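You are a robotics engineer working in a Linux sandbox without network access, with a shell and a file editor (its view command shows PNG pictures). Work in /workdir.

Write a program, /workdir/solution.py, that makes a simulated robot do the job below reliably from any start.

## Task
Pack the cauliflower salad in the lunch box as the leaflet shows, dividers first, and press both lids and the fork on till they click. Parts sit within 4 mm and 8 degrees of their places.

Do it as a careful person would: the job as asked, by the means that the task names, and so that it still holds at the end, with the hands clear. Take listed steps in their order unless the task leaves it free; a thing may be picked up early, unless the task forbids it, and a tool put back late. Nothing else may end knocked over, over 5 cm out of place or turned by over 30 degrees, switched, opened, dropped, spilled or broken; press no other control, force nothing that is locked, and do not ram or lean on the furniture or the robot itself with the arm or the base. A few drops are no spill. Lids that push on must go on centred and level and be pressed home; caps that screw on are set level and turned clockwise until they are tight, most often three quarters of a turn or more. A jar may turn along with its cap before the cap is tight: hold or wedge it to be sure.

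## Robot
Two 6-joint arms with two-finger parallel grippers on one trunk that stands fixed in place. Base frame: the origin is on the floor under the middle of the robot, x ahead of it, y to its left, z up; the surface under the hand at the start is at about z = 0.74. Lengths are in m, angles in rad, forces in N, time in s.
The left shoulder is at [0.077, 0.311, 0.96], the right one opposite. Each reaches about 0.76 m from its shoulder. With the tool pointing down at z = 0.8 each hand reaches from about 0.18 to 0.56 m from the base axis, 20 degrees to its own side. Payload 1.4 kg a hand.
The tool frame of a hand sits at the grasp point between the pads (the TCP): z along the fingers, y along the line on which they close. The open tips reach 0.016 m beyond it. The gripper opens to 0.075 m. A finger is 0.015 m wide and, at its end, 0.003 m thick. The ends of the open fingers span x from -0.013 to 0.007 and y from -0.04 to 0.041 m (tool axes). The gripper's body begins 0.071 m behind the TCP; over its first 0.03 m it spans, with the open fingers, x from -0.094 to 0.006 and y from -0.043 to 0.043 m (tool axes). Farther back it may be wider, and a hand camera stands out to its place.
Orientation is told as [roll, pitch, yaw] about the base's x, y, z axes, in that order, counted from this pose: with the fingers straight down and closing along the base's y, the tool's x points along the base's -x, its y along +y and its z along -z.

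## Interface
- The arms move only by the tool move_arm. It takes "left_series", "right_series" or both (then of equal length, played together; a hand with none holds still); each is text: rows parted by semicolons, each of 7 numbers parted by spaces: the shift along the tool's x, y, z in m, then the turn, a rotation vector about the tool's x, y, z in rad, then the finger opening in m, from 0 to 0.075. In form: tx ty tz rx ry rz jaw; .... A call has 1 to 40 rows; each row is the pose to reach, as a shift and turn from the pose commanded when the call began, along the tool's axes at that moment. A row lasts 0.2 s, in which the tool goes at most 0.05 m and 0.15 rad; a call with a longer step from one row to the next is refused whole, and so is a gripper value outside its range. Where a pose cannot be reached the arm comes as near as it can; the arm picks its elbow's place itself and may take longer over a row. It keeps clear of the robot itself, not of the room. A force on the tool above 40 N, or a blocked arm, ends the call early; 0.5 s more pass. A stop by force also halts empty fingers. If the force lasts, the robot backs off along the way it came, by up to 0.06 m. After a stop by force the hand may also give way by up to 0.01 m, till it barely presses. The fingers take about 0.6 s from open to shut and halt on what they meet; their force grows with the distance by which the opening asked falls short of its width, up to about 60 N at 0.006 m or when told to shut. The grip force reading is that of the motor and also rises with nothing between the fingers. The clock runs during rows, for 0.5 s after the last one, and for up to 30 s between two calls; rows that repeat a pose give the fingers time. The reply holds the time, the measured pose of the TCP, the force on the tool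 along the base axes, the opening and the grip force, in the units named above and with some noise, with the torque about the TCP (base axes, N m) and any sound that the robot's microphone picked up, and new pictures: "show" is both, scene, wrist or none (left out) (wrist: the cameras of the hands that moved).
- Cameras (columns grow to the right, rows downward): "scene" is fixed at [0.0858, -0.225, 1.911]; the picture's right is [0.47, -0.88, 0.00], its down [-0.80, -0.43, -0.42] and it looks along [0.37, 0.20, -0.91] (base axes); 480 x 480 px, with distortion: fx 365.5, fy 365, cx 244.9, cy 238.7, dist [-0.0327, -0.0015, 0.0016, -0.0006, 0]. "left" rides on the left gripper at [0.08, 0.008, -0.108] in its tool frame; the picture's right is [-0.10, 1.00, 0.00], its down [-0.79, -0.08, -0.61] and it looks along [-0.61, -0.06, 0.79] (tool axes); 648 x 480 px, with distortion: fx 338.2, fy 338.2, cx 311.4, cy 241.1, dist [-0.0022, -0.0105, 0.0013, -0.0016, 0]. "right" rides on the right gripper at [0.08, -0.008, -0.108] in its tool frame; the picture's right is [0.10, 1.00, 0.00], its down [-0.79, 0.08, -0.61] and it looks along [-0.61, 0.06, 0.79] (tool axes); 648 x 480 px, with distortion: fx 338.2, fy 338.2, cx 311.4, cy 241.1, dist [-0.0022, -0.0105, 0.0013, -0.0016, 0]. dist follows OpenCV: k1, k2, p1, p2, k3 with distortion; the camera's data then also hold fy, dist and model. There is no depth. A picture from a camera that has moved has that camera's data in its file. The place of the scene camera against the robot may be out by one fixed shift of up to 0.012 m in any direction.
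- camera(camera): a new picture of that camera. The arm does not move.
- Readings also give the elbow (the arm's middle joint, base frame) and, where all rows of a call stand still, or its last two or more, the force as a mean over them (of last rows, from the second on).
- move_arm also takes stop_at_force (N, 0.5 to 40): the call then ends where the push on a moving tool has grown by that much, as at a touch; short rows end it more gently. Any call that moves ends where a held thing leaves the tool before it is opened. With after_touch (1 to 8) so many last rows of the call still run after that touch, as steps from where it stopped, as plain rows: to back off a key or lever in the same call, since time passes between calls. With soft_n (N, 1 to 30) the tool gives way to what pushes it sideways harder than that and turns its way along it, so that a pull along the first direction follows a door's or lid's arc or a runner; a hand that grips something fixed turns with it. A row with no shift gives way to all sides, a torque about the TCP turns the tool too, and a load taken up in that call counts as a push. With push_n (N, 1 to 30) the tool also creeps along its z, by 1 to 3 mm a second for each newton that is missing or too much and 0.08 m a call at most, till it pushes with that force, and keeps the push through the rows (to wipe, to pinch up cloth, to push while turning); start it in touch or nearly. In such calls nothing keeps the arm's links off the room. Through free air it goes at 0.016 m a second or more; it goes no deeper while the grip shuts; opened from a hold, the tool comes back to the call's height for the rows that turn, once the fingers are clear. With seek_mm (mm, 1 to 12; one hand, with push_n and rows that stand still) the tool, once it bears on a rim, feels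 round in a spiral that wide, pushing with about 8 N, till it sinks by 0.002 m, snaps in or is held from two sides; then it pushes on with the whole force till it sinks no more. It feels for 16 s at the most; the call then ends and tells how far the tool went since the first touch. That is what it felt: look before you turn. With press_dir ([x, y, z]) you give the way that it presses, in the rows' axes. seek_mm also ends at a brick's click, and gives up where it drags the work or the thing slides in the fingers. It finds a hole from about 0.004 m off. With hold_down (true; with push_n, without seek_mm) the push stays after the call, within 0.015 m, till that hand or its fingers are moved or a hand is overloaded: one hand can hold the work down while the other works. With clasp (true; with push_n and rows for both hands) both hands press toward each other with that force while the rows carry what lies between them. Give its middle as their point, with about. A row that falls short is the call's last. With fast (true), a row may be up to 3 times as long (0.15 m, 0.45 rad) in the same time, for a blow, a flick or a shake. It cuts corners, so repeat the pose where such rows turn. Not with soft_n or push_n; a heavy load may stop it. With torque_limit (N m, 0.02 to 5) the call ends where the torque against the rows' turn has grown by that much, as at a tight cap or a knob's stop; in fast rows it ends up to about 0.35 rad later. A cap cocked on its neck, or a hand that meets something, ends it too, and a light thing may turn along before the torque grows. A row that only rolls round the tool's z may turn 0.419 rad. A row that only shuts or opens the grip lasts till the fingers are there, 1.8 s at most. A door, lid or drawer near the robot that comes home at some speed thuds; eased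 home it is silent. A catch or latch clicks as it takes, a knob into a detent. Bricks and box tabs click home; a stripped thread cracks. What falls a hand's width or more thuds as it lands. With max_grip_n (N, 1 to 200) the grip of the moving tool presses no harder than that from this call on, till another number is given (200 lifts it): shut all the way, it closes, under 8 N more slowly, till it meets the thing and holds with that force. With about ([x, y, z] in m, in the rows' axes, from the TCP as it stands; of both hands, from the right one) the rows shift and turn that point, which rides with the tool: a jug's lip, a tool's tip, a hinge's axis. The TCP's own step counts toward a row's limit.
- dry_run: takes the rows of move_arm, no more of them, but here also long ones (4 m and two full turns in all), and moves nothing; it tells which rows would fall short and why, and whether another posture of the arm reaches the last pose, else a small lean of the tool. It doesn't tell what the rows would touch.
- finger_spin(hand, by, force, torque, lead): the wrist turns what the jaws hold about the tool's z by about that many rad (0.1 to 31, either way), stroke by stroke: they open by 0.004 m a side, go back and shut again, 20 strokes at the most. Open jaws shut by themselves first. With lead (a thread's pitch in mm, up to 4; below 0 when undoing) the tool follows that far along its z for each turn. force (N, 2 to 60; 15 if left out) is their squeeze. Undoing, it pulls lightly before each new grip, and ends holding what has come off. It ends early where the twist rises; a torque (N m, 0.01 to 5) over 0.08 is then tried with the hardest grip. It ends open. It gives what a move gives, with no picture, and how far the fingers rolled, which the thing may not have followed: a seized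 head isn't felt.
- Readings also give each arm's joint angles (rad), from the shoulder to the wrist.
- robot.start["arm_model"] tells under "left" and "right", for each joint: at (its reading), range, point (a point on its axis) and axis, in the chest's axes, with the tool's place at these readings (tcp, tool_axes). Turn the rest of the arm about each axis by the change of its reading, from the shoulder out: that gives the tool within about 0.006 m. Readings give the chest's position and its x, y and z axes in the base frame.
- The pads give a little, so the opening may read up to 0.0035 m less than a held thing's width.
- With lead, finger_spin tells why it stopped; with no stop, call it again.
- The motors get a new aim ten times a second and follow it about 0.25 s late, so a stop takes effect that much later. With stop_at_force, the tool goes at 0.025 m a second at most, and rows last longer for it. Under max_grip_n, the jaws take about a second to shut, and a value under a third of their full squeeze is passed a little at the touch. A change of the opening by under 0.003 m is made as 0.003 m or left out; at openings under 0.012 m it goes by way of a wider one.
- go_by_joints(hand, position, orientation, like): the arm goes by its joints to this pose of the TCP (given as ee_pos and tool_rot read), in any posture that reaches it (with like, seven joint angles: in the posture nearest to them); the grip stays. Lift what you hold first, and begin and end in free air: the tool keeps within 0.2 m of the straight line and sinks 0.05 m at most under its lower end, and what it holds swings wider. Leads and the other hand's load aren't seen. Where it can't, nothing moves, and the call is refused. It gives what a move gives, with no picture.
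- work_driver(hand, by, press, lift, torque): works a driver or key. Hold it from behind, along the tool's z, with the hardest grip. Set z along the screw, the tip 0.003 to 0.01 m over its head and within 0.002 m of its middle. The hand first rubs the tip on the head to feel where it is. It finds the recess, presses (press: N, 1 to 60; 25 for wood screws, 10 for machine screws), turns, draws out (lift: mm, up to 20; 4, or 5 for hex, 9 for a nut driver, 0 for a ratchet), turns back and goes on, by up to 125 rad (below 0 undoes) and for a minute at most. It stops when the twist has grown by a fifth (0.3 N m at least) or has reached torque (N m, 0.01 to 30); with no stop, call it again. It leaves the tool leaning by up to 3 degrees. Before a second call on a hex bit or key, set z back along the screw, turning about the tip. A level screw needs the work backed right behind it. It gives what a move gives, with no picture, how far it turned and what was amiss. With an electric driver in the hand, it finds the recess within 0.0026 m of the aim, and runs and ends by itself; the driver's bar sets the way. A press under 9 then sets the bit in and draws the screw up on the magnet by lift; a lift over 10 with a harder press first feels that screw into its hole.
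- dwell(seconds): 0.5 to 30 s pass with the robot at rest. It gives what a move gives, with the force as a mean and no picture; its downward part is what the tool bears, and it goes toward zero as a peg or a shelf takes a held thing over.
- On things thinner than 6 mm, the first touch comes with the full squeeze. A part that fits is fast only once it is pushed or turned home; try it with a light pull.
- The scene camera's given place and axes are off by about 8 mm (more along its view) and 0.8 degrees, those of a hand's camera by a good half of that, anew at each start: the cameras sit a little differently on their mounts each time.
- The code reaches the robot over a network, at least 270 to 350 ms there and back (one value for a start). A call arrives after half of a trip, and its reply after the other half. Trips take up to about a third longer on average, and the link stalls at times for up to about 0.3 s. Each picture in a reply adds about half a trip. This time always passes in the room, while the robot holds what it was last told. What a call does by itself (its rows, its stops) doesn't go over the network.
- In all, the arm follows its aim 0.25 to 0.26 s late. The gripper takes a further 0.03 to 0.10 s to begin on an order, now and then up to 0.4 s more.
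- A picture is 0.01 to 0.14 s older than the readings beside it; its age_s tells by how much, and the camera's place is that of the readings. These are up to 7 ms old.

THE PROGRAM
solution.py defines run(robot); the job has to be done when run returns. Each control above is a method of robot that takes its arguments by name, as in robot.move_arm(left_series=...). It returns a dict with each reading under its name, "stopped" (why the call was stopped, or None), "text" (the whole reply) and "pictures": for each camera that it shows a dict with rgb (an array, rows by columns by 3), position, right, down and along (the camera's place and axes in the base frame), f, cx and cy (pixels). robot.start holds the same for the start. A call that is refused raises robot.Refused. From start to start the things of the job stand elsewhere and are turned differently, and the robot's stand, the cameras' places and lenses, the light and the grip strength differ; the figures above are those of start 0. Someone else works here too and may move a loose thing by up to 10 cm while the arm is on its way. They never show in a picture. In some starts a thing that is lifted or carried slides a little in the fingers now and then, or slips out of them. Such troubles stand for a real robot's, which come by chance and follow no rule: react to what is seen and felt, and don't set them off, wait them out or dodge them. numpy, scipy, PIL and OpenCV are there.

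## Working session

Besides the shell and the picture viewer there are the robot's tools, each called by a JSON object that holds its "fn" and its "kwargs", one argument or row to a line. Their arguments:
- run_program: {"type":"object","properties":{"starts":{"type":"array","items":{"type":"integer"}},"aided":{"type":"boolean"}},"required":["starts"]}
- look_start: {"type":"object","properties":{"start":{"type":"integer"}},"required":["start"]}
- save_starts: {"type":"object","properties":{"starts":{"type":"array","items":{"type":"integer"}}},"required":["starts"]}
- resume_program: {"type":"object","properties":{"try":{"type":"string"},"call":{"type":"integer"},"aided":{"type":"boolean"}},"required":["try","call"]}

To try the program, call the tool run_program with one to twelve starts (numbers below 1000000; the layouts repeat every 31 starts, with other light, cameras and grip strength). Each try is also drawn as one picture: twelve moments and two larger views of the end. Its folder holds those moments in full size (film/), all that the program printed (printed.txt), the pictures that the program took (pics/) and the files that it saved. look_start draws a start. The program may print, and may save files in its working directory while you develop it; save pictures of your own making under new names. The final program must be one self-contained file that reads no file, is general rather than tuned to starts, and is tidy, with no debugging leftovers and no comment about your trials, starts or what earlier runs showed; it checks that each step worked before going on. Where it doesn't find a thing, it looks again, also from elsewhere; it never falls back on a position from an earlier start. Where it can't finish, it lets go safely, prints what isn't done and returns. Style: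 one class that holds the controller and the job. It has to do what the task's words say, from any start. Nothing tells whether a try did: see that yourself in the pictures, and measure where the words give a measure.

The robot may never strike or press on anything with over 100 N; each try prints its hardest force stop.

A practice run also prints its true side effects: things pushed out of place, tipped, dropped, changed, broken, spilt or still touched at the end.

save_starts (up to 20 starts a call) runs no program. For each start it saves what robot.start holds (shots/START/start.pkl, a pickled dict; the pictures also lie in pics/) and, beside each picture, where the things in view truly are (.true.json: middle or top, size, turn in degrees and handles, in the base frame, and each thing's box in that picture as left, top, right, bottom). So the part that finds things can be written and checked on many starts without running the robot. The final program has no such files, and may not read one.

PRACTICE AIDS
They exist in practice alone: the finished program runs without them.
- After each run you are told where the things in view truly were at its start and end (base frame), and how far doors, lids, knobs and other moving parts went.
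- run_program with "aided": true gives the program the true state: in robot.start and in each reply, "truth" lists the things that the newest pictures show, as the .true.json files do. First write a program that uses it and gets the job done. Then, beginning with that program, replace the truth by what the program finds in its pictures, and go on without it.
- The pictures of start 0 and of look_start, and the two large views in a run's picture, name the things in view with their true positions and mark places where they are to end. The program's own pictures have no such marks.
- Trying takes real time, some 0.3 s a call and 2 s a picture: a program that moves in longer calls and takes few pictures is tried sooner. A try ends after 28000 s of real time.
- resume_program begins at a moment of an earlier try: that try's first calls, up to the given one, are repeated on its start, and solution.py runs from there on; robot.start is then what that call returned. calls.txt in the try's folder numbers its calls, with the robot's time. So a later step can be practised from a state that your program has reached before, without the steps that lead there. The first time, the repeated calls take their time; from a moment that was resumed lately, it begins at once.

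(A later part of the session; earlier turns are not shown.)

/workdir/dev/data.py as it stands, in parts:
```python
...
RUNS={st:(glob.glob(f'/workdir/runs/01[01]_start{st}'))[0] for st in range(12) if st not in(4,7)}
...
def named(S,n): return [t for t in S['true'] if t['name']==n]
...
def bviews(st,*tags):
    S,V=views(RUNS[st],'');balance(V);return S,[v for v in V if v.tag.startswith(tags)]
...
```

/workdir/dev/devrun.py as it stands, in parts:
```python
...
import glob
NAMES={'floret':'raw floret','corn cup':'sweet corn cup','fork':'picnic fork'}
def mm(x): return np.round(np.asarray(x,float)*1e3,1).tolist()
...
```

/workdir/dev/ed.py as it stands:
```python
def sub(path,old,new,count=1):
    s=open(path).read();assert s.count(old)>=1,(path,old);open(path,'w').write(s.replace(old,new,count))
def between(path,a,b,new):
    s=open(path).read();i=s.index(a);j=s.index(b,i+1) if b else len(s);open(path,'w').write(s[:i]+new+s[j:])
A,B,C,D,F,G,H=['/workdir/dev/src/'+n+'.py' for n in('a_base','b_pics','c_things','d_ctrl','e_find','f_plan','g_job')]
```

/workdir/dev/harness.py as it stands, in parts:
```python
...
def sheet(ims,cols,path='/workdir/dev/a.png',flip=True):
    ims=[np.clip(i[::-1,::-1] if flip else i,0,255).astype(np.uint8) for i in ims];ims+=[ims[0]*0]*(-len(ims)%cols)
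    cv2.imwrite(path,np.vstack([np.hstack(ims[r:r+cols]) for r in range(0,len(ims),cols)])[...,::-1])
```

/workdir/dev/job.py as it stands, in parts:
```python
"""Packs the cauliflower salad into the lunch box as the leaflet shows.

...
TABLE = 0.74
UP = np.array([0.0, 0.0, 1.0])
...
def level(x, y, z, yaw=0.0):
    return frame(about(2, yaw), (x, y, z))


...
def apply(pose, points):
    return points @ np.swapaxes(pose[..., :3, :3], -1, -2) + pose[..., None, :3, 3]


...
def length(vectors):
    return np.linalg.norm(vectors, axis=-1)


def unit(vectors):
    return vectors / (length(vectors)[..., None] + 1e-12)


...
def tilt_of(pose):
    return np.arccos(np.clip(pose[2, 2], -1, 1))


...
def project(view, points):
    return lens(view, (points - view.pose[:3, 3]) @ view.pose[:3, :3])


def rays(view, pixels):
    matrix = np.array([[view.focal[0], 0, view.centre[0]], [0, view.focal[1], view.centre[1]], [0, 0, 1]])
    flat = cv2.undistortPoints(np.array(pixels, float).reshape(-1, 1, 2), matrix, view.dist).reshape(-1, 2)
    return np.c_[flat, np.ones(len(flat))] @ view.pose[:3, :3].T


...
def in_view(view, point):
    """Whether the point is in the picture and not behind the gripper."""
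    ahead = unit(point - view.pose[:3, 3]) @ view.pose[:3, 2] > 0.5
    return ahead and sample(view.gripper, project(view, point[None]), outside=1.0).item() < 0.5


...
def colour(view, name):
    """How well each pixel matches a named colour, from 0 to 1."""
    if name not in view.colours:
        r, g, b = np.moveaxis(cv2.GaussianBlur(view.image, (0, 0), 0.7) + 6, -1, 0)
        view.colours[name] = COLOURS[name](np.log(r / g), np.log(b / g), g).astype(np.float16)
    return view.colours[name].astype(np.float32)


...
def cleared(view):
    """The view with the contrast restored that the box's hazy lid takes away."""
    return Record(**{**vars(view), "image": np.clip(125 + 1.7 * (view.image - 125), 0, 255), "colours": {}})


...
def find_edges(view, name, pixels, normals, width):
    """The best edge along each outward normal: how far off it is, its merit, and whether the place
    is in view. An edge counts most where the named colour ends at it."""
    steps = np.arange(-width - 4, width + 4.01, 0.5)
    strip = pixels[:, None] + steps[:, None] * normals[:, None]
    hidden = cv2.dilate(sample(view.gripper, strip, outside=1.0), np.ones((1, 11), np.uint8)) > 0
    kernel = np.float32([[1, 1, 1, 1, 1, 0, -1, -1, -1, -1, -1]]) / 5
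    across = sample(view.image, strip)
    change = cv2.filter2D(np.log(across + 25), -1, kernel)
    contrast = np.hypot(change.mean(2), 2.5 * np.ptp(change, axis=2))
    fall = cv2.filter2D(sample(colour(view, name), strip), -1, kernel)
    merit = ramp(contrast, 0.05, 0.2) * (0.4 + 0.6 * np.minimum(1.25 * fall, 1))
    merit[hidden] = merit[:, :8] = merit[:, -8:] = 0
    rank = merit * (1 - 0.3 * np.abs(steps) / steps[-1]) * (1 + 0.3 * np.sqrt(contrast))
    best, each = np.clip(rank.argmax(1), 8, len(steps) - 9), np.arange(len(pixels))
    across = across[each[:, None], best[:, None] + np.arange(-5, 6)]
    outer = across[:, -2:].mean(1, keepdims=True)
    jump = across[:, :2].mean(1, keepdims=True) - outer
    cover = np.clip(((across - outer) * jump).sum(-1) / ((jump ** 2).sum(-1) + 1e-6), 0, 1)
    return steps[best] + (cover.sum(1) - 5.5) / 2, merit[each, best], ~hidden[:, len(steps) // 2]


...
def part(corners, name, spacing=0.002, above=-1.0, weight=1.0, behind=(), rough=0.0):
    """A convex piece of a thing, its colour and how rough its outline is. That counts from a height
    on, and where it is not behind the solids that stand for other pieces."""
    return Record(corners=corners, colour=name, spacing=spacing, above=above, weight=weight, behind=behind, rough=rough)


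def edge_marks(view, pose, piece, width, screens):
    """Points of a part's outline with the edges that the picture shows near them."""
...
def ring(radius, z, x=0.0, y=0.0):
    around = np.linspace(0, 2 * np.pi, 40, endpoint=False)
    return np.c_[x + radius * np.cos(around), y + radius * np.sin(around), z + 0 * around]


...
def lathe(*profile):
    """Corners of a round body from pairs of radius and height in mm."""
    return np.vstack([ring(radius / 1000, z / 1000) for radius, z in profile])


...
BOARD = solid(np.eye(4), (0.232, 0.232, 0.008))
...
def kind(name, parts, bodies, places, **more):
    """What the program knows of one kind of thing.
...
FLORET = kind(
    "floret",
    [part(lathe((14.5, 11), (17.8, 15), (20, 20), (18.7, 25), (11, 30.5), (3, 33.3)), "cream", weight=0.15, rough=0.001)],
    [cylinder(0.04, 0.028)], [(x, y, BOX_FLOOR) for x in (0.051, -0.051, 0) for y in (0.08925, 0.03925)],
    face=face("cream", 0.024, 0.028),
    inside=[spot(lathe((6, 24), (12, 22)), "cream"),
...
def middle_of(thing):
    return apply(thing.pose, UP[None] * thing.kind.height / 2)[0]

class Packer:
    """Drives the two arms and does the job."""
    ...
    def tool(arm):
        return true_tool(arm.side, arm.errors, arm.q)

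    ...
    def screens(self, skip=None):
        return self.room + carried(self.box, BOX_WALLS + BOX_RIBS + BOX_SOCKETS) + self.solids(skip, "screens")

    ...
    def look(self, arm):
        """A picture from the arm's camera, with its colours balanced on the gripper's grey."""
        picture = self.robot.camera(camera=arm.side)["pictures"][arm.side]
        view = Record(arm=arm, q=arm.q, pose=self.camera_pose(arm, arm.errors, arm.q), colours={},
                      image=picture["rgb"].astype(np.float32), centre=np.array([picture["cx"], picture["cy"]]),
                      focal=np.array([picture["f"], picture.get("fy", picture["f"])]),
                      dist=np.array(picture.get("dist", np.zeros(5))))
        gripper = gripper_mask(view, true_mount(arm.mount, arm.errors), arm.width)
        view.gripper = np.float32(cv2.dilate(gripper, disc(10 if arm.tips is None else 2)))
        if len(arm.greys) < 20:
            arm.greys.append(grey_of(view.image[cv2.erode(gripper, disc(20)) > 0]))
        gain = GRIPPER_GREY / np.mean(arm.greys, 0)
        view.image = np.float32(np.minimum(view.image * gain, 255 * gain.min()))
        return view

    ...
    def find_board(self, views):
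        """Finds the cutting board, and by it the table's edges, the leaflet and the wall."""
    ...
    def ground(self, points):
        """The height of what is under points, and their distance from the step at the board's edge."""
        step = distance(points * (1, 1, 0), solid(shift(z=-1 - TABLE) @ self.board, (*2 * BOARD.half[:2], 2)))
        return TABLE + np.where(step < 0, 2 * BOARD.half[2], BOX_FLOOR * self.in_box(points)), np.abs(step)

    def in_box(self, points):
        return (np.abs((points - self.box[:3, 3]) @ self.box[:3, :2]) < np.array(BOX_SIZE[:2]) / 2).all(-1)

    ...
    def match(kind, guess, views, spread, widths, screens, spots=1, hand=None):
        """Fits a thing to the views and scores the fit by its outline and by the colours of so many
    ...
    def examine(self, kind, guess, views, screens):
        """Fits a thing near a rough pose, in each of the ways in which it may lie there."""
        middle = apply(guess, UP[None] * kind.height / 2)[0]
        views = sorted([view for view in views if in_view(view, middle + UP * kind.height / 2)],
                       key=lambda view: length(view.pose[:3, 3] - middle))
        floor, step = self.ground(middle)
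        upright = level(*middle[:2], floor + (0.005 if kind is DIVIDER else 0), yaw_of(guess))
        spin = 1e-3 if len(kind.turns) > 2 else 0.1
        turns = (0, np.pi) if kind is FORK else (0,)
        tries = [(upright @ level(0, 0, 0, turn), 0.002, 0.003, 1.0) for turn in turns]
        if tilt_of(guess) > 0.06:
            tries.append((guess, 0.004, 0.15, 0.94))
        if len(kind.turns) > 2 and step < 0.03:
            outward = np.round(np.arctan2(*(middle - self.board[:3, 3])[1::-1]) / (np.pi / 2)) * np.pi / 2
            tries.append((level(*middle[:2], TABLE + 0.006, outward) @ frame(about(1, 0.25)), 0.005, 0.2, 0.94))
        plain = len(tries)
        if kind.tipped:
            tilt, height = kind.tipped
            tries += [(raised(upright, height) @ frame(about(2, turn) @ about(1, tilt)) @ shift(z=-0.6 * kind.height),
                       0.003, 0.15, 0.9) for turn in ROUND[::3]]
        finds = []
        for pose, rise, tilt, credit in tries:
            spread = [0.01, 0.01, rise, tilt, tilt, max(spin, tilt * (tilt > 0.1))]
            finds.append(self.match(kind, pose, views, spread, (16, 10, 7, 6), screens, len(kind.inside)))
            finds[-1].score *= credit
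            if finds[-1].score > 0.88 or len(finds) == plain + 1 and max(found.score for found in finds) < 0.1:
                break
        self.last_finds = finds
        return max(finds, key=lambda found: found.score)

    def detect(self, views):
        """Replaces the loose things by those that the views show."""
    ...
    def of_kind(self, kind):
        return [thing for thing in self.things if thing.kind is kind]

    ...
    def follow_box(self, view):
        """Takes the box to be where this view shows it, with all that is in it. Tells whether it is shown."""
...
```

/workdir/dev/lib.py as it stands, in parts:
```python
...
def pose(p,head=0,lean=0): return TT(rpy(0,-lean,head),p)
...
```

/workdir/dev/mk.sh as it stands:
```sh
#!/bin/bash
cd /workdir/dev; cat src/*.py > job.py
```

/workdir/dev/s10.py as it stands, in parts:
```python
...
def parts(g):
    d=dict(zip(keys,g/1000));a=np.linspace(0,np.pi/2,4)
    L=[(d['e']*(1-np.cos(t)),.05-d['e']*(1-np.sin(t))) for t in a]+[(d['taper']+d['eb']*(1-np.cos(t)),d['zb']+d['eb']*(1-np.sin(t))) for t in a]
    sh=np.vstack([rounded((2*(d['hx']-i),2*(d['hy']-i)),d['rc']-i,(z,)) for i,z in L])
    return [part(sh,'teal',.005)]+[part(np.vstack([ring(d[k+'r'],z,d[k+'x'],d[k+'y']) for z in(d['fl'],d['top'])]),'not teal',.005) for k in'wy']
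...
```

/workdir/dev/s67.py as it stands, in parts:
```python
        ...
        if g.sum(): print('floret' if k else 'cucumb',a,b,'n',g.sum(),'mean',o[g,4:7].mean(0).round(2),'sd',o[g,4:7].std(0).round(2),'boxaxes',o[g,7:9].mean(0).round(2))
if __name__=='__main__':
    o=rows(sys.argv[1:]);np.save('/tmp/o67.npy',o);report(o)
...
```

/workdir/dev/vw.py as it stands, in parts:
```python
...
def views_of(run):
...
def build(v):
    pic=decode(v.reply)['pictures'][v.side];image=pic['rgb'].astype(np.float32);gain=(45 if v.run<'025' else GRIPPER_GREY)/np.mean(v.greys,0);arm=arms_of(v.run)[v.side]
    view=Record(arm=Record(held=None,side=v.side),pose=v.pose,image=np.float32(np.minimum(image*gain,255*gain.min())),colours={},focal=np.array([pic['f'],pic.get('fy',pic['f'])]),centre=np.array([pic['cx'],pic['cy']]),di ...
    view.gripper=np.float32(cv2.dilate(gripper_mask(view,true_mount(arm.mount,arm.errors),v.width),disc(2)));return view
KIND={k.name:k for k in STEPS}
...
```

```bash
cd /workdir && ls runs/*/views.pkl; time OMP_NUM_THREADS=1 python dev/s67.py 024_start31 024_start32
```

```text
runs/013_start40/views.pkl
runs/017_start40/views.pkl
runs/019_start40/views.pkl
runs/020_start40/views.pkl
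runs/021_start40/views.pkl
runs/022_start40/views.pkl
runs/023_start40/views.pkl
runs/024_start31/views.pkl
runs/024_start32/views.pkl
runs/024_start33/views.pkl
runs/024_start34/views.pkl
floret 0 15 n 5 mean [0.45 0.19 0.4 ] sd [0.25 0.4  0.34] boxaxes [0.52 0.24]
floret 15 25 n 45 mean [ 0.66 -0.19  0.14] sd [0.45 0.56 0.36] boxaxes [ 0.6  -0.03]
floret 25 35 n 148 mean [ 0.93 -0.33  0.12] sd [0.65 0.45 0.26] boxaxes [0.63 0.39]
floret 35 45 n 196 mean [ 1.34 -0.37 -0.19] sd [0.87 0.76 0.3 ] boxaxes [0.91 0.74]
floret 45 70 n 181 mean [1.33 0.24 0.08] sd [1.1  0.73 0.25] boxaxes [1.17 0.64]
cucumb 15 25 n 3 mean [ 0.49 -0.28  0.55] sd [0.67 0.58 0.3 ] boxaxes [ 0.62 -0.51]
cucumb 25 35 n 7 mean [ 0.21 -0.02  0.7 ] sd [0.74 0.38 0.31] boxaxes [ 0.18 -0.23]
cucumb 35 45 n 22 mean [0.02 0.21 0.41] sd [0.54 0.46 0.32] boxaxes [ 0.18 -0.04]
cucumb 45 70 n 8 mean [-0.02  0.11  0.1 ] sd [0.29 0.17 0.18] boxaxes [-0.17  0.1 ]
31.0 0 337 [ 1.5  -0.43 -0.01  1.04  0.93] [0.8  0.61 0.33 0.81 0.91]
31.0 1 87 [0.58 0.73 0.22 0.87 0.38] [0.9  0.48 0.18 0.63 0.78]
32.0 0 12 [ 1.02  0.41 -0.    0.01  1.03] [1.12 0.21 0.26 0.76 0.92]
32.0 1 179 [ 0.61 -0.02  0.04  0.5  -0.24] [0.78 0.57 0.36 0.71 0.69]
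real	0m26.606s
user	0m26.383s
sys	0m0.207s
```

```bash
cd /workdir/dev && cat > s68.py <<'EOF'
"""where do the floret's edges lie against the true pose? (by angle round the outline and view angle)"""
from vw import *
def cases(runs):
  out=[]
  for run in runs:
    for v in views_of(run):
        if any(t[3] for t in v.things) or v.box is None: continue
        T=v.reply['truth'];b=[t for t in T if t['name']=='lunch box']
        if not b: continue
        tb=np.array(b[0]['centre'])-(0,0,.025)
        p=Packer.__new__(Packer);p.room=[];p.arms=[];p.box=v.box
        p.things=[Record(kind=KIND[k],pose=P,place=pl,fast=k=='divider' and pl is not None) for k,P,pl,h in v.things]
        own=[t for t in p.things if t.kind is FLORET and p.in_box(middle_of(t))]
        if not own or any(t.kind is BOX_LID and t.place is not None for t in p.things) or length(v.tool[:2,3]-tb[:2])>.2: continue
        view=build(v)
        if not p.follow_box(view): continue
        colour(view,'cream');view.colours={'cream':view.colours['cream']};view.image=view.image.astype(np.float16);view.gripper=view.gripper.astype(np.uint8)
        L=[]
        for t in own:
            c=[x for x in T if x['name']=='raw floret']
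            if not c: continue
            tc=np.array(min(c,key=lambda x:length(x['centre']-middle_of(t)))['centre'])
            if length(tc-middle_of(t))>.01 or not in_view(view,middle_of(t)): continue
            pos=p.box[:3,3]+(tc-tb);L.append((t,level(*pos[:2],p.box[2,3]+BOX_FLOOR)))
        out.append((v.run,v.n,view,p,L))
  return out
def thaw(view): return Record(**{**vars(view),'image':view.image.astype(np.float32),'gripper':view.gripper.astype(np.float32)})
if __name__=='__main__':
  R=[]
  for run,n,view,p,L in cases(sys.argv[1:]):
    view=thaw(view)
    for t,P in L:
        m=edge_marks(view,P,FLORET.parts[0],7,p.screens(t))
        if len(m.own)<10: continue
        pts=apply(P,m.own);gap=((m.edges-project(view,pts))*m.normals).sum(1)*length(P[:3,3]-view.pose[:3,3])/view.focal[0]*1e3
        w=unit(P[:3,3]+.02*UP-view.pose[:3,3]);h=np.arctan2(w[1],w[0]);a=(np.arctan2(m.own[:,1],m.own[:,0])-h+np.pi)%(2*np.pi)-np.pi
        R+=[(np.degrees(np.arccos(-w[2])),np.degrees(x),g,z*1e3) for x,g,z in zip(a,gap,m.own[:,2])]
  R=np.array(R)
  for a,b in((0,22),(22,30),(30,38),(38,46),(46,70)):
    g=(R[:,0]>=a)&(R[:,0]<b);print(a,b,end=': ')
    for c in range(0,180,30):
        k=g&(np.abs(R[:,1])>=c)&(np.abs(R[:,1])<c+30);print('%5.2f(z%2d,n%4d)'%(np.median(R[k,2]),np.median(R[k,3]),k.sum()) if k.sum() else '-',end=' ')
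    print()
EOF
cd .. && time OMP_NUM_THREADS=1 python dev/s68.py 024_start31 024_start32 ; OMP_NUM_THREADS=1 python dev/s68.py 019_start40 017_start40
```

```text
0 22:  0.64(z25,n 337)  0.46(z25,n 424)  0.43(z20,n 434) -0.63(z20,n 335) -1.08(z20,n 280) -1.91(z20,n 159) 
22 30:  0.75(z25,n 589)  0.55(z25,n 600)  0.30(z21,n 903) -0.63(z20,n 609) -0.98(z20,n 502) -1.38(z20,n 497) 
30 38:  0.72(z25,n1332)  0.62(z25,n1323)  0.53(z22,n2090) -0.78(z20,n1194) -1.24(z20,n1266) -1.62(z15,n 801) 
38 46:  0.68(z25,n2177)  0.40(z25,n2154)  0.26(z24,n3225) -0.80(z20,n2126) -1.73(z16,n2566) -2.62(z15,n1784) 
46 70:  1.26(z27,n1497)  0.82(z25,n1622)  0.25(z25,n1635) -0.93(z20,n1479) -1.86(z14,n1147) -3.66(z11,n 726) 
0 22:  1.50(z25,n  20)  0.59(z25,n  20)  1.07(z20,n  28) -1.79(z20,n  16) -1.19(z20,n  11) -0.69(z20,n  10) 
22 30:  0.82(z25,n  70)  0.75(z25,n  65)  0.15(z20,n  84) -0.71(z20,n  56) -0.66(z20,n  40) -0.94(z20,n  34) 
30 38:  1.06(z25,n 232)  0.55(z25,n 213)  0.69(z23,n 331) -0.93(z20,n 205) -0.77(z20,n 268) -0.92(z15,n 206) 
38 46:  1.20(z25,n 453)  0.63(z25,n 452)  0.53(z24,n 675) -0.85(z20,n 371) -1.08(z15,n 419) -2.16(z15,n 273) 
46 70:  1.53(z26,n 943)  1.25(z25,n1186)  0.50(z25,n1274) -0.70(z20,n1007) -1.85(z14,n 744) -2.97(z11,n 325) 
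real	0m19.380s
user	0m18.535s
sys	0m0.813s
```

```bash
cd /workdir/dev && cat > s69.py <<'EOF'
from s68 import *
C=cases(['024_start31','024_start32','019_start40','017_start40'])
def gaps(piece):
  R=[]
  for run,n,view,p,L in C:
    view=thaw(view)
    for t,P in L:
        m=edge_marks(view,P,piece,7,p.screens(t))
        if len(m.own)<10: continue
        pts=apply(P,m.own);w=unit(P[:3,3]+.02*UP-view.pose[:3,3]);h=np.arctan2(w[1],w[0])
        # the outline's normal in space
        a=unit(rays(view,project(view,pts)));b=unit(rays(view,m.edges));nn=unit(unit(rays(view,project(view,pts)+m.normals))-a)
        gap=((b-a)*nn).sum(1)*length(pts-view.pose[:3,3])*1e3
        R+=list(zip(np.degrees(np.arcsin(nn[:,2])),gap,np.full(len(gap),np.degrees(np.arccos(-w[2])))))
  return np.array(R)
def prof(P): return part(lathe(*P),'cream',weight=.15,rough=.001)
P0=np.array([(14.5, 11), (17.8, 15), (20, 20), (18.7, 25), (11, 30.5), (3, 33.3)])
def support(P,e): e=np.radians(e);return (P[:,:1]*np.cos(e)+P[:,1:]*np.sin(e)).max(0)
if __name__=='__main__':
  R=gaps(prof(P0));E=[];S=[]
  for e in range(-60,60,6):
    g=(R[:,0]>=e)&(R[:,0]<e+6)
    if g.sum()>50: E.append(e+3);S.append(np.mean(np.clip(R[g,1],*np.percentile(R[g,1],[15,85])))+support(P0,np.array([e+3]))[0]);print(e+3,g.sum(),np.percentile(R[g,1],[16,50,84]).round(2),round(S[-1],2))
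  E,S=np.array(E),np.array(S)
  r=least_squares(lambda x:np.r_[support(x.reshape(-1,2),E)-S,0.02*(x-(P0+(0,2)).ravel())],(P0+(0,2)).ravel());print(r.x.reshape(-1,2).round(1),r.fun[:len(E)].round(2))
EOF
cd .. && time OMP_NUM_THREADS=1 python dev/s69.py
```

```text
-57 70 [-5.01 -3.96 -2.17] -5.08
-51 462 [-4.43 -3.31 -2.13] -2.68
-45 819 [-4.21 -2.81 -0.78] -0.11
-39 2285 [-3.36 -2.   -0.68] 2.39
-33 2307 [-2.79 -1.52  0.02] 5.32
-27 3219 [-2.43 -1.04  0.24] 7.97
-21 3201 [-2.35 -0.95  0.07] 10.46
-15 1762 [-2.46 -0.81  0.3 ] 13.2
-9 1654 [-2.05 -0.68  0.35] 15.82
-3 1777 [-1.94 -0.61  0.4 ] 18.2
3 1779 [-1.77 -0.27  0.6 ] 20.58
9 1793 [-1.06  0.1   1.03] 22.93
15 4889 [-0.8   0.36  1.44] 24.87
21 2746 [-0.87  0.33  1.32] 26.7
27 2550 [-0.74  0.36  1.33] 28.32
33 3440 [-0.58  0.39  1.51] 29.75
39 3357 [-0.57  0.45  1.56] 30.74
45 3214 [-0.36  0.69  1.58] 31.55
51 2366 [-0.31  1.01  1.97] 32.09
57 2028 [0.25 1.3  2.2 ] 32.84
[[16.8 17. ]
 [18.8 19.3]
 [19.5 23. ]
 [18.4 26.2]
 [10.8 32.2]
 [ 3.  35.3]] [-0.02  0.05 -0.03  0.04 -0.09 -0.02  0.14 -0.08 -0.13  0.1   0.13 -0.04 -0.06 -0.07  0.03  0.01  0.1   0.04 -0.1   0.  ]
real	0m22.820s
user	0m21.850s
sys	0m0.960s
```

```bash
cd /workdir/dev && cat > e_.py <<'EOF'
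from ed import *
sub(C,'lathe((14.5, 11), (17.8, 15), (20, 20), (18.7, 25), (11, 30.5), (3, 33.3))','lathe((16.8, 17), (18.8, 19.3), (19.5, 23), (18.4, 26.2), (11, 32), (7, 33.3))')
EOF
python e_.py && ./mk.sh && cd .. && (OMP_NUM_THREADS=1 python dev/s67.py 024_start31 024_start32 & OMP_NUM_THREADS=1 python dev/s67.py 019_start40 017_start40 > /tmp/b.txt; wait; cat /tmp/b.txt); cat dev/s30.py
```

```text
floret 0 15 n 6 mean [0.11 0.12 0.5 ] sd [0.5  0.51 0.36] boxaxes [0.21 0.2 ]
floret 15 25 n 45 mean [ 0.04 -0.25  0.14] sd [0.48 0.58 0.35] boxaxes [ 0.27 -0.11]
floret 25 35 n 152 mean [ 0.2  -0.28  0.12] sd [0.84 0.5  0.26] boxaxes [0.25 0.1 ]
floret 35 45 n 210 mean [ 0.23 -0.26 -0.21] sd [0.77 0.7  0.29] boxaxes [0.31 0.28]
floret 45 70 n 162 mean [-0.19  0.35 -0.01] sd [0.82 0.7  0.25] boxaxes [0.03 0.61]
cucumb 15 25 n 3 mean [ 0.49 -0.28  0.55] sd [0.67 0.58 0.3 ] boxaxes [ 0.62 -0.51]
cucumb 25 35 n 7 mean [ 0.21 -0.02  0.7 ] sd [0.74 0.38 0.31] boxaxes [ 0.18 -0.23]
cucumb 35 45 n 22 mean [0.02 0.21 0.41] sd [0.54 0.46 0.32] boxaxes [ 0.18 -0.04]
cucumb 45 70 n 8 mean [-0.02  0.11  0.1 ] sd [0.29 0.17 0.18] boxaxes [-0.17  0.1 ]
31.0 0 337 [ 0.44 -0.35 -0.04  0.48  0.26] [0.71 0.57 0.34 0.7  0.59]
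31.0 1 87 [-0.72  0.79  0.12 -0.24  0.99] [0.54 0.53 0.16 0.38 0.73]
32.0 0 12 [ 0.08  0.38 -0.09 -0.35  0.26] [0.48 0.43 0.3  0.43 0.44]
32.0 1 179 [-0.19 -0.01  0.02 -0.05 -0.07] [0.65 0.57 0.37 0.68 0.57]
floret 15 25 n 5 mean [ 0.1  -0.13 -0.02] sd [0.42 0.3  0.23] boxaxes [ 0.15 -0.14]
floret 25 35 n 20 mean [-0.3   0.07 -0.1 ] sd [0.48 0.61 0.22] boxaxes [-0.19 -0.07]
floret 35 45 n 47 mean [-0.23  0.1  -0.09] sd [0.64 0.68 0.22] boxaxes [-0.1 -0. ]
floret 45 70 n 90 mean [-0.21  0.16 -0.17] sd [0.72 0.78 0.19] boxaxes [-0.14  0.03]
cucumb 0 15 n 2 mean [ 0.   -0.69  0.35] sd [0.21 0.28 0.22] boxaxes [0.47 0.13]
cucumb 15 25 n 4 mean [0.24 0.46 0.54] sd [0.2  0.52 0.05] boxaxes [0.04 0.43]
cucumb 25 35 n 11 mean [0.05 0.36 0.46] sd [0.47 0.52 0.25] boxaxes [0.01 0.45]
cucumb 35 45 n 22 mean [-0.21  0.18  0.26] sd [0.76 0.46 0.35] boxaxes [0.22 0.63]
cucumb 45 70 n 3 mean [-0.49  0.64  0.06] sd [0.38 0.81 0.24] boxaxes [0.23 1.03]
40.0 0 183 [-0.16  0.13 -0.05 -0.09  0.06] [0.64 0.71 0.28 0.7  0.68]
40.0 1 22 [-0.55  0.3   0.03  0.06  0.61] [0.74 0.54 0.44 0.62 0.69]
from data import *
NAMES={'floret':'raw floret','corn cup':'sweet corn cup','fork':'picnic fork'}
for st in [int(a) for a in sys.argv[1:]] or RUNS:
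    S,V=bviews(st,'survey','first');p=Packer.__new__(Packer);p.box=S['box'];p.things=[];p.room=[];t0=time.time()
    print(st,len(V),p.find_board(V),p.board[:2,3]-p.box[:2,3],np.degrees(yaw_of(p.board)).round(1),end=' ')
    p.detect(V);print('t',round(time.time()-t0,1),'missing',[(k.name,p.missing(k)) for k in STEPS if p.missing(k)])
    o=[]
    for th in p.things:
        f=[f for f,k in p.all_finds if f.pose is th.pose][0];T=named(S,NAMES.get(th.kind.name,th.kind.name))
        if not T: continue
        t=min(T,key=lambda t:length(t['centre']-middle_of(th)));e=(middle_of(th)-t['centre'])*1e3;tl=np.degrees(tilt_of(th.pose))
        if length(e)>4.5 or abs(tl-t['tilt'])>5 or t['tilt'] or f.score<.5 or min(f.fills)<.85: print('   ',th.kind.name,e.round(1),'tilt',tl.round(),t['tilt'],'score',round(f.score,2),round(f.seen,2),np.round(f.fills,2))
        o.append(e)
    print('    mean',np.mean(o,0).round(1),'rejected',[(k.name,round(float(f.score),2)) for f,k in p.all_finds if f.score>.35 and not any(f.pose is th.pose for th in p.things)])
```

```bash
cd /workdir && (OMP_NUM_THREADS=1 python dev/s30.py > /tmp/a.txt 2>&1 & OMP_NUM_THREADS=1 python dev/s66.py; wait; cat /tmp/a.txt | cut -c1-170)
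```

```text
n 37 ok 34 rms rel [1.26 0.71 0.85] mean [0.39 0.31 0.33] blind [1.09 0.61 0.76] max [3.  1.8] vis 107.0 share [0.72 0.85]
0 9 True [0.054  0.3699] -0.1 t 10.7 missing []
    cucumber chunk [ 2.4 -1.9 -0.1] tilt 22.0 22 score 0.56 1.0 [1. 1.]
    floret [ 2.2 -1.4  0.1] tilt 0.0 0 score 0.52 1.0 [1.   0.75]
    mean [ 0.5 -1.7  0.3] rejected [('divider', 0.69), ('divider', 0.38), ('cucumber chunk', 0.46), ('cucumber chunk', 0.86), ('cucumber chunk', 0.42), ('lunch box lid', 
1 9 True [0.0573 0.321 ] 0.1 t 11.8 missing []
    floret [-0.3  1.9 -0.2] tilt 0.0 0 score 0.68 1.0 [1.   0.75]
    fork [ 1.4 -1.4 -0.9] tilt 0.0 0 score 0.52 0.88 [0.68]
    floret [-4.  -0.  -0.5] tilt 0.0 0 score 0.37 0.83 [0.99 0.88]
    floret [ 0.2  2.1 -1.3] tilt 0.0 0 score 0.34 1.0 [0.79 1.  ]
    mean [ 0.6  0.2 -0.4] rejected [('divider', 0.45)]
2 9 True [0.0475 0.3356] -0.1 t 7.6 missing []
    floret [ 1.3  2.6 -1. ] tilt 0.0 0 score 0.64 0.8 [1.   0.75]
    floret [ 0.6  1.7 -0.8] tilt 0.0 0 score 0.61 1.0 [1.   0.75]
    floret [1.4 2.5 0.6] tilt 66.0 63 score 0.54 1.0 [1.   0.75]
    mean [ 0.8  1.2 -0.5] rejected [('cucumber chunk', 0.9), ('cucumber chunk', 0.94)]
3 9 True [0.0611 0.3653] -0.2 t 9.8 missing []
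    dressing pot lid [ 3.4  1.4 -3.4] tilt 0.0 0 score 0.99 0.84 [1.]
    lunch box lid [ 0.2 -5.4 -0.9] tilt 0.0 0 score 0.85 0.77 [1.]
    mean [ 1.1  0.  -0.7] rejected [('divider', 0.6), ('divider', 0.38), ('floret', 0.38), ('cucumber chunk', 0.41), ('fork', 0.35)]
5 9 True [0.0556 0.3703] -0.1 t 8.7 missing []
    lunch box lid [-0.6 -4.9  0. ] tilt 0.0 0 score 0.92 0.66 [1.]
    mean [ 0.4 -0.6 -0.2] rejected [('divider', 0.62), ('divider', 0.5), ('fork', 0.36), ('fork', 0.43)]
6 9 True [0.0464 0.3367] -0.0 t 9.0 missing []
    cucumber chunk [ 2.1 -0.6 -2.8] tilt 10.0 9 score 0.9 0.79 [1. 1.]
    floret [-0.8 -0.7 -0.2] tilt 0.0 0 score 0.59 0.93 [1.   0.84]
    mean [ 0.1 -0.8 -0.6] rejected [('divider', 0.79), ('cucumber chunk', 0.9), ('cucumber chunk', 0.93)]
8 9 True [0.0934 0.3539] 0.2 t 8.5 missing []
    cucumber chunk [11.4  0.4 -6.7] tilt 0.0 0 score 0.96 0.75 [1. 1.]
    floret [ 0.2  0.7 -1.1] tilt 0.0 0 score 0.62 1.0 [1.   0.75]
    mean [ 0.9 -0.4 -1.1] rejected [('divider', 0.54), ('cucumber chunk', 0.93), ('fork', 0.35)]
9 9 True [0.0551 0.3324] -0.0 t 9.6 missing []
    floret [ 0.1  1.3 -0.3] tilt 0.0 0 score 0.71 1.0 [1.   0.75]
    mean [ 0.1 -1.2 -0.5] rejected [('divider', 0.84), ('cucumber chunk', 0.86), ('fork', 0.38)]
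10 9 True [0.0591 0.3263] 0.1 t 11.8 missing []
    floret [ 1.1 -0.2  1.1] tilt 66.0 66 score 0.58 1.0 [1. 1.]
    mean [ 0.8 -0.2 -0.5] rejected [('divider', 0.72), ('cucumber chunk', 0.93), ('cucumber chunk', 0.38), ('dressing pot', 0.45), ('fork', 0.38)]
11 9 True [0.065 0.332] -0.1 t 9.9 missing []
    floret [ 1.   0.2 -1.1] tilt 0.0 0 score 0.66 0.98 [1.   0.78]
    mean [ 1.1  0.7 -0.8] rejected [('divider', 0.38), ('cucumber chunk', 0.97), ('cucumber chunk', 0.86), ('fork', 0.39)]
```

```bash
cd /workdir && cat > dev/s70.py <<'EOF'
from data import *
for st in RUNS:
    S,V=bviews(st,'survey','first');p=Packer.__new__(Packer);p.box=S['box'];p.things=[];p.room=[]
    p.find_board(V)
    for name in('cucumber chunk','raw floret','sweet corn cup','dressing pot','dressing pot lid','picnic fork'):
        for t in named(S,name):
            c=np.array(t['centre']);g,step=p.ground(c)
            if step<.03: print(st,name,(c-p.board[:3,3]).round(3),'on' if g>TABLE+.004 else 'off','step',round(step*1e3),'tilt',t['tilt'])
EOF
OMP_NUM_THREADS=1 python dev/s70.py
```

```text
0 cucumber chunk [0.118 0.079 0.019] off step 2 tilt 22
0 raw floret [-0.11   0.082  0.025] on step 6 tilt 0
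1 cucumber chunk [-0.097 -0.1    0.02 ] on step 17 tilt 0
1 raw floret [ 0.106 -0.006  0.025] on step 10 tilt 0
2 cucumber chunk [ 0.109 -0.047  0.02 ] on step 7 tilt 0
2 raw floret [-0.137  0.059  0.016] off step 21 tilt 63
3 raw floret [-0.025 -0.089  0.025] on step 27 tilt 0
3 raw floret [ 0.094 -0.042  0.025] on step 22 tilt 0
5 cucumber chunk [-0.099 -0.038  0.02 ] on step 17 tilt 0
5 raw floret [0.085 0.091 0.025] on step 24 tilt 0
5 raw floret [0.105 0.01  0.025] on step 11 tilt 0
6 cucumber chunk [ 0.129 -0.054  0.018] off step 13 tilt 9
6 raw floret [-0.025  0.1    0.025] on step 16 tilt 0
8 cucumber chunk [ 0.107 -0.057  0.02 ] on step 10 tilt 0
9 cucumber chunk [ 0.107 -0.079  0.02 ] on step 9 tilt 0
10 cucumber chunk [ 0.013 -0.101  0.02 ] on step 15 tilt 0
10 raw floret [-0.134 -0.079  0.015] off step 18 tilt 66
11 cucumber chunk [-0.008 -0.096  0.02 ] on step 20 tilt 0
11 cucumber chunk [ 0.108 -0.077  0.02 ] on step 8 tilt 0
```

```bash
cd /workdir/dev && cat > e_.py <<'EOF'
from ed import *
sub(F,'''        if tilt_of(guess) > 0.06:
            tries.append((guess, 0.004, 0.15, 0.94))
        if len(kind.turns) > 2 and step < 0.03:
            outward''','''        if tilt_of(guess) > 0.06 or guess[2, 3] > upright[2, 3] + 0.004:
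            tries.append((guess, 0.004, 0.15, 0.94))
        at_edge = len(kind.turns) > 2 and step < 0.03
        if at_edge:
            tries.append((level(*middle[:2], 2 * (TABLE + BOARD.half[2]) - floor), 0.002, 0.003, 1.0))
            outward''')
sub(F,'''            finds.append(self.match(kind, pose, views, spread, (16, 10, 7, 6), screens, len(kind.inside)))
            finds[-1].score *= credit
            if finds[-1].score > 0.88 or len(finds) == plain + 1 and max(found.score for found in finds) < 0.1:
''','''            found = self.match(kind, pose, views, spread, (16, 10, 7, 6), screens, len(kind.inside))
            support = self.ground(apply(found.pose, ring(0.008, 0)))[0].max()
            found.score *= 0.6 if at_edge and credit == 1 and abs(found.pose[2, 3] - support) > 0.005 else credit
            finds.append(found)
            if found.score > 0.88 or len(finds) == plain + 1 and max(each.score for each in finds) < 0.1:
''')
EOF
python e_.py && ./mk.sh && cd .. && (OMP_NUM_THREADS=1 python dev/s30.py 0 1 2 3 5 > /tmp/a.txt 2>&1 & OMP_NUM_THREADS=1 python dev/s30.py 6 8 9 10 11 > /tmp/b.txt; wait; cat /tmp/a.txt /tmp/b.txt | cut -c1-170)
```

```text
0 9 True [0.054  0.3699] -0.1 t 11.9 missing []
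    cucumber chunk [ 2.4 -1.9 -0.1] tilt 22.0 22 score 0.56 1.0 [1. 1.]
    floret [ 2.2 -1.4  0.1] tilt 0.0 0 score 0.52 1.0 [1.   0.75]
    mean [ 0.5 -1.7  0.3] rejected [('divider', 0.69), ('divider', 0.38), ('cucumber chunk', 0.46), ('cucumber chunk', 0.86), ('cucumber chunk', 0.42), ('lunch box lid', 
1 9 True [0.0573 0.321 ] 0.1 t 13.1 missing []
    floret [-0.3  1.9 -0.2] tilt 0.0 0 score 0.68 1.0 [1.   0.75]
    fork [ 1.4 -1.4 -0.9] tilt 0.0 0 score 0.52 0.88 [0.68]
    floret [-4.  -0.  -0.5] tilt 0.0 0 score 0.37 0.83 [0.99 0.88]
    floret [ 0.2  2.1 -1.3] tilt 0.0 0 score 0.34 1.0 [0.79 1.  ]
    mean [ 0.6  0.2 -0.4] rejected [('divider', 0.45)]
2 9 True [0.0475 0.3356] -0.1 t 8.8 missing []
    floret [ 1.3  2.6 -1. ] tilt 0.0 0 score 0.64 0.8 [1.   0.75]
    floret [ 0.6  1.7 -0.8] tilt 0.0 0 score 0.61 1.0 [1.   0.75]
    floret [1.4 2.5 0.6] tilt 66.0 63 score 0.54 1.0 [1.   0.75]
    mean [ 0.8  1.2 -0.5] rejected [('cucumber chunk', 0.89), ('cucumber chunk', 0.94)]
3 9 True [0.0611 0.3653] -0.2 t 10.0 missing []
    dressing pot lid [ 3.4  1.4 -3.4] tilt 0.0 0 score 0.99 0.84 [1.]
    lunch box lid [ 0.2 -5.4 -0.9] tilt 0.0 0 score 0.85 0.77 [1.]
    mean [ 1.1  0.  -0.7] rejected [('divider', 0.6), ('divider', 0.38), ('floret', 0.38), ('cucumber chunk', 0.41), ('fork', 0.35)]
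5 9 True [0.0556 0.3703] -0.1 t 8.8 missing []
    lunch box lid [-0.6 -4.9  0. ] tilt 0.0 0 score 0.92 0.66 [1.]
    mean [ 0.4 -0.6 -0.2] rejected [('divider', 0.62), ('divider', 0.5), ('fork', 0.36), ('fork', 0.43)]
6 9 True [0.0464 0.3367] -0.0 t 9.8 missing []
    cucumber chunk [ 2.1 -0.6 -2.8] tilt 10.0 9 score 0.9 0.79 [1. 1.]
    floret [-0.8 -0.7 -0.2] tilt 0.0 0 score 0.59 0.93 [1.   0.84]
    mean [ 0.1 -0.8 -0.6] rejected [('divider', 0.79), ('cucumber chunk', 0.9), ('cucumber chunk', 0.93)]
8 9 True [0.0934 0.3539] 0.2 t 9.2 missing []
    floret [ 0.2  0.7 -1.1] tilt 0.0 0 score 0.62 1.0 [1.   0.75]
    mean [ 0.3 -0.5 -0.8] rejected [('divider', 0.54), ('cucumber chunk', 0.93), ('fork', 0.35)]
9 9 True [0.0551 0.3324] -0.0 t 9.5 missing []
    floret [ 0.1  1.3 -0.3] tilt 0.0 0 score 0.71 1.0 [1.   0.75]
    mean [ 0.1 -1.2 -0.5] rejected [('divider', 0.84), ('cucumber chunk', 0.86), ('fork', 0.38)]
10 9 True [0.0591 0.3263] 0.1 t 11.1 missing []
    floret [ 1.1 -0.2  1.1] tilt 66.0 66 score 0.58 1.0 [1. 1.]
    mean [ 0.8 -0.2 -0.5] rejected [('divider', 0.72), ('cucumber chunk', 0.93), ('cucumber chunk', 0.38), ('dressing pot', 0.45), ('fork', 0.38)]
11 9 True [0.065 0.332] -0.1 t 9.8 missing []
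    floret [ 1.   0.2 -1.1] tilt 0.0 0 score 0.66 0.98 [1.   0.78]
    mean [ 1.1  0.7 -0.8] rejected [('divider', 0.38), ('cucumber chunk', 0.97), ('cucumber chunk', 0.86), ('fork', 0.39)]
```

```bash
cd /workdir && cat > dev/s71.py <<'EOF'
from data import *
st=int(sys.argv[1]);S,V=bviews(st,'survey','first');p=Packer.__new__(Packer);p.box=S['box'];p.things=[];p.room=[]
p.find_board(V);p.detect(V);ims=[]
for th in p.of_kind(FLORET):
    f=[f for f,k in p.all_finds if f.pose is th.pose][0];mid=middle_of(th)
    vs=sorted([v for v in V if in_view(v,mid+UP*.016)],key=lambda v:length(v.pose[:3,3]-mid))[:4];print(mid.round(3),round(f.score,2),round(f.share,2),np.round(f.fills,2),len(vs))
    for v in (vs+[None]*4)[:4]:
        if v is None: ims.append(np.zeros((200,200,3)));continue
        u=project(v,mid[None])[0];M=np.array([[2.5,0,100-2.5*u[0]],[0,2.5,100-2.5*u[1]]]);im=np.ascontiguousarray(np.clip(cv2.warpAffine(v.image,M,(200,200),flags=cv2.INTER_CUBIC),0,255).astype(np.uint8))
        m=edge_marks(v,th.pose,FLORET.parts[0],6,[])
        for e in m.edges: cv2.circle(im,tuple(np.rint(M@np.r_[e,1]).astype(int)),1,(255,0,0),-1)
        ims.append(im)
sheet(ims,8)
EOF
OMP_NUM_THREADS=1 python dev/s71.py 1
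```

```text
[0.637 0.513 0.756] 0.83 0.83 [1. 1.] 4
[0.519 0.529 0.757] 0.76 0.76 [1. 1.] 4
[0.625 0.435 0.764] 0.72 0.72 [1. 1.] 3
[0.36  0.516 0.757] 0.68 0.91 [1.   0.75] 1
[0.651 0.352 0.764] 0.37 0.42 [0.99 0.88] 4
[0.518 0.355 0.764] 0.34 0.43 [0.79 1.  ] 4
```

View /workdir/dev/a.png

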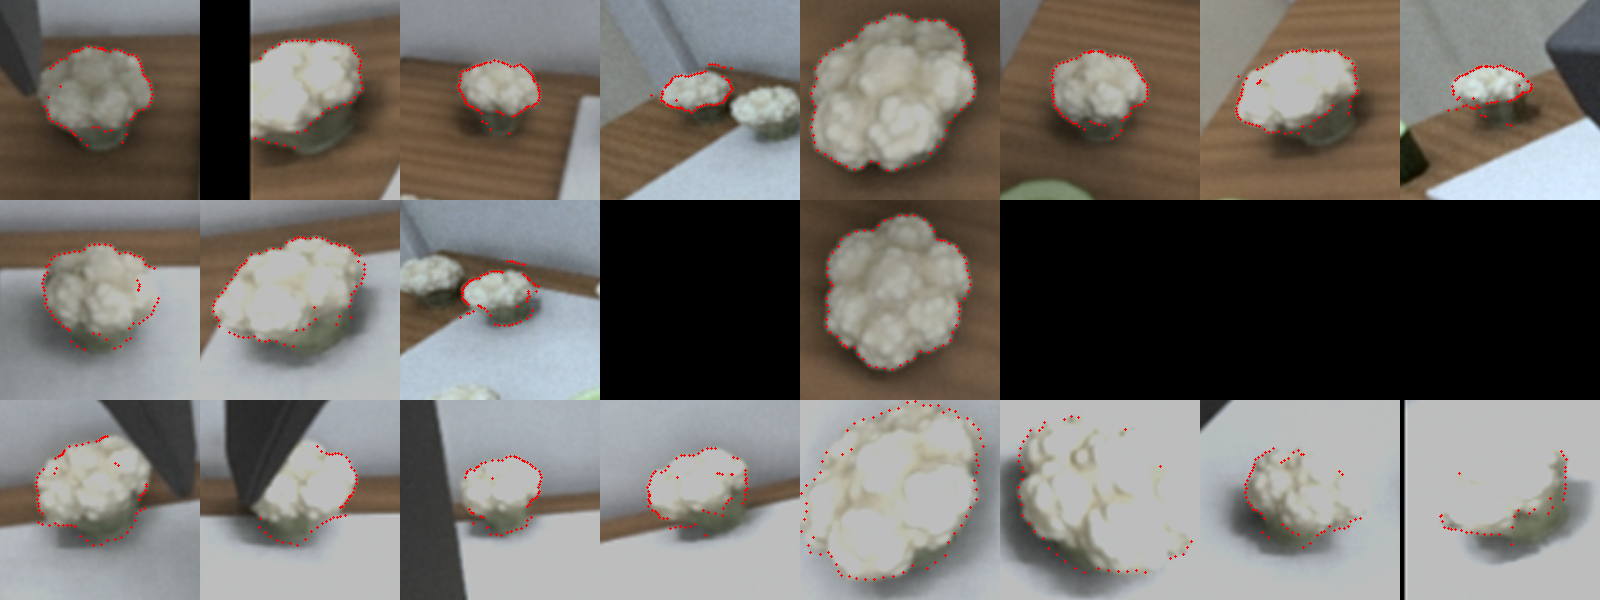

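```bash
cd /workdir/dev && cat data.py && cat > e_.py <<'EOF'
from ed import *
sub(B,'''    is in view. An edge counts most where the named colour ends at it."""''','''    is in view and not lost in glare. An edge counts most where the named colour ends at it."""''')
sub(B,'''    change = cv2.filter2D(np.log(across + 25), -1, kernel)
''','''    middle = len(steps) // 2
    shown = ~hidden[:, middle] & (across[:, middle - 4:middle + 5].min((1, 2)) < 0.96 * view.ceiling)
    change = cv2.filter2D(np.log(across + 25), -1, kernel)
''')
sub(B,'merit[each, best], ~hidden[:, len(steps) // 2]','merit[each, best], shown')
sub(D,'''        view.image = np.float32(np.minimum(view.image * gain, 255 * gain.min()))''','''        view.ceiling = 255 * gain.min()
        view.image = np.float32(np.minimum(view.image * gain, view.ceiling))''')
sub(B,'''    return Record(**{**vars(view), "image": np.clip(125 + 1.7 * (view.image - 125), 0, 255), "colours": {}})''','''    return Record(**{**vars(view), "image": np.clip(125 + 1.7 * (view.image - 125), 0, 255), "colours": {}, "ceiling": 255})''')
sub('vw.py','colours={},','colours={},ceiling=255*gain.min(),')
EOF
python e_.py && ./mk.sh
```

```text
from job import *
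from harness import *
import glob
RUNS={st:(glob.glob(f'/workdir/runs/01[01]_start{st}'))[0] for st in range(12) if st not in(4,7)}
def state(st): return pickle.load(open(RUNS[st]+'/state.pkl','rb'))
def named(S,n): return [t for t in S['true'] if t['name']==n]
def mkview(pic,arm,q):
    im=pic['rgb'].astype(np.float32)
    v=Record(arm=arm,q=q,image=im,pose=Packer.camera_pose(arm,arm.errors,q),focal=np.array([pic['f'],pic['fy']]),centre=np.array([pic['cx'],pic['cy']]),dist=np.array(pic['dist']),colours={})
    v.core=gripper_mask(v,true_mount(arm.mount,arm.errors),.075);v.gripper=np.float32(cv2.dilate(v.core,disc(2)));return v
def views(R,tag):
    S=pickle.load(open(R+'/state.pkl','rb'));L=load(R);out=[]
    for n,t,s,q,m in S['shots']:
        if t.startswith(tag):
            v=mkview(decode(L[n][2])['pictures'][s],[a for a in S['arms'] if a.side==s][0],q);v.tag=t;v.n=n;out.append(v)
    return S,out
def crop(v,centre,size=(100,75),sc=4,pts=(),img=None,cols=((255,0,255),(255,255,0),(0,0,255),(255,0,0))):
    c=np.rint(project(v,np.array(centre)[None])[0]-np.array(size)/2) if len(centre)==3 else np.rint(np.array(centre)-np.array(size)/2)
    M=np.array([[sc,0,(-c[0]+.5)*sc-.5],[0,sc,(-c[1]+.5)*sc-.5]])
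    im=cv2.warpAffine(np.clip(v.image if img is None else img,0,255).astype(np.uint8),M,(size[0]*sc,size[1]*sc),flags=cv2.INTER_CUBIC)
    if im.ndim==2: im=np.dstack([im]*3)
    for P,col in zip(pts,cols*9):
        if len(P)==0: continue
        for u in (project(v,P) if P.shape[1]==3 else P):
            x,y=np.rint(M@np.r_[u,1]).astype(int)
            if 0<=x<im.shape[1] and 0<=y<im.shape[0]: cv2.circle(im,(int(x),int(y)),1,col,-1)
    return im
def balance(V):
    for side in('left','right'):
        W=[v for v in V if v.arm.side==side]
        if not W: continue
        g=GRIPPER_GREY/np.mean([grey_of(v.image[cv2.erode(v.core,disc(20))>0]) for v in W[:20]],0)
        for v in W: v.image=np.minimum(v.image*g,255*g.min()).astype(np.float32);v.colours={}
def bviews(st,*tags):
    S,V=views(RUNS[st],'');balance(V);return S,[v for v in V if v.tag.startswith(tags)]
def tpose(t):
    return level(*t['centre'][:2],t['centre'][2]-t['size'][2]/2,np.radians(t['yaw']))
```

```bash
cd /workdir/dev && sed -i 's/for v in W: v.image=np.minimum(v.image\*g,255\*g.min()).astype(np.float32);v.colours={}/for v in W: v.image=np.minimum(v.image*g,255*g.min()).astype(np.float32);v.colours={};v.ceiling=255*g.min()/' data.py && cd .. && (OMP_NUM_THREADS=1 python dev/s30.py 0 1 2 3 5 > /tmp/a.txt 2>&1 & OMP_NUM_THREADS=1 python dev/s30.py 6 8 9 10 11 > /tmp/b.txt; wait; cat /tmp/a.txt /tmp/b.txt | cut -c1-190)
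```

```text
0 9 True [0.054  0.3699] -0.1 t 11.8 missing []
    cucumber chunk [ 2.4 -1.9 -0.1] tilt 22.0 22 score 0.56 1.0 [1. 1.]
    floret [ 2.2 -1.4  0.1] tilt 0.0 0 score 0.52 1.0 [1.   0.75]
    mean [ 0.5 -1.7  0.3] rejected [('divider', 0.69), ('divider', 0.38), ('cucumber chunk', 0.46), ('cucumber chunk', 0.86), ('cucumber chunk', 0.42), ('lunch box lid', 0.46)]
1 9 True [0.0573 0.321 ] 0.1 t 12.2 missing []
    floret [-0.3  1.9 -0.2] tilt 0.0 0 score 0.68 1.0 [1.   0.75]
    fork [ 1.4 -1.4 -0.9] tilt 0.0 0 score 0.52 0.88 [0.68]
    floret [ 0.2  2.1 -1.3] tilt 0.0 0 score 0.48 0.71 [0.79 1.  ]
    floret [-4.  -0.  -0.5] tilt 0.0 0 score 0.37 0.83 [0.99 0.88]
    mean [ 0.6  0.2 -0.4] rejected [('divider', 0.45)]
2 9 True [0.0475 0.3356] -0.1 t 8.2 missing []
    floret [ 1.3  2.6 -1. ] tilt 0.0 0 score 0.64 0.8 [1.   0.75]
    floret [ 0.6  1.7 -0.8] tilt 0.0 0 score 0.61 1.0 [1.   0.75]
    floret [1.4 2.5 0.6] tilt 66.0 63 score 0.54 1.0 [1.   0.75]
    mean [ 0.8  1.2 -0.5] rejected [('cucumber chunk', 0.89), ('cucumber chunk', 0.94)]
3 9 True [0.0611 0.3653] -0.2 t 9.9 missing []
    dressing pot lid [ 3.4  1.4 -3.4] tilt 0.0 0 score 0.99 0.84 [1.]
    lunch box lid [ 0.2 -5.4 -0.9] tilt 0.0 0 score 0.85 0.77 [1.]
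    mean [ 1.1  0.  -0.7] rejected [('divider', 0.6), ('divider', 0.38), ('floret', 0.38), ('cucumber chunk', 0.41), ('fork', 0.36)]
5 9 True [0.0556 0.3703] -0.1 t 8.6 missing []
    lunch box lid [-0.6 -4.9  0. ] tilt 0.0 0 score 0.92 0.66 [1.]
    mean [ 0.4 -0.6 -0.2] rejected [('divider', 0.62), ('divider', 0.5), ('fork', 0.36), ('fork', 0.43)]
6 9 True [0.0464 0.3367] -0.0 t 9.7 missing []
    cucumber chunk [ 2.1 -0.6 -2.8] tilt 10.0 9 score 0.9 0.79 [1. 1.]
    floret [-0.8 -0.7 -0.2] tilt 0.0 0 score 0.59 0.93 [1.   0.84]
    mean [ 0.1 -0.8 -0.6] rejected [('divider', 0.79), ('cucumber chunk', 0.9), ('cucumber chunk', 0.93)]
8 9 True [0.0934 0.3539] 0.2 t 8.5 missing []
    floret [ 0.2  0.7 -1.1] tilt 0.0 0 score 0.62 1.0 [1.   0.75]
    mean [ 0.3 -0.5 -0.8] rejected [('divider', 0.54), ('cucumber chunk', 0.93), ('fork', 0.35)]
9 9 True [0.0551 0.3324] -0.0 t 8.7 missing []
    floret [ 0.1  1.3 -0.3] tilt 0.0 0 score 0.71 1.0 [1.   0.75]
    mean [ 0.1 -1.2 -0.5] rejected [('divider', 0.84), ('cucumber chunk', 0.86), ('fork', 0.38)]
10 9 True [0.0591 0.3263] 0.1 t 10.7 missing []
    floret [ 1.1 -0.2  1.1] tilt 66.0 66 score 0.58 1.0 [1. 1.]
    mean [ 0.8 -0.2 -0.5] rejected [('divider', 0.72), ('cucumber chunk', 0.93), ('cucumber chunk', 0.38), ('dressing pot', 0.45), ('fork', 0.38)]
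11 9 True [0.065 0.332] -0.1 t 9.4 missing []
    floret [ 1.   0.2 -1.1] tilt 0.0 0 score 0.66 0.98 [1.   0.78]
    mean [ 1.1  0.7 -0.8] rejected [('divider', 0.38), ('cucumber chunk', 0.97), ('cucumber chunk', 0.86), ('fork', 0.39)]
```

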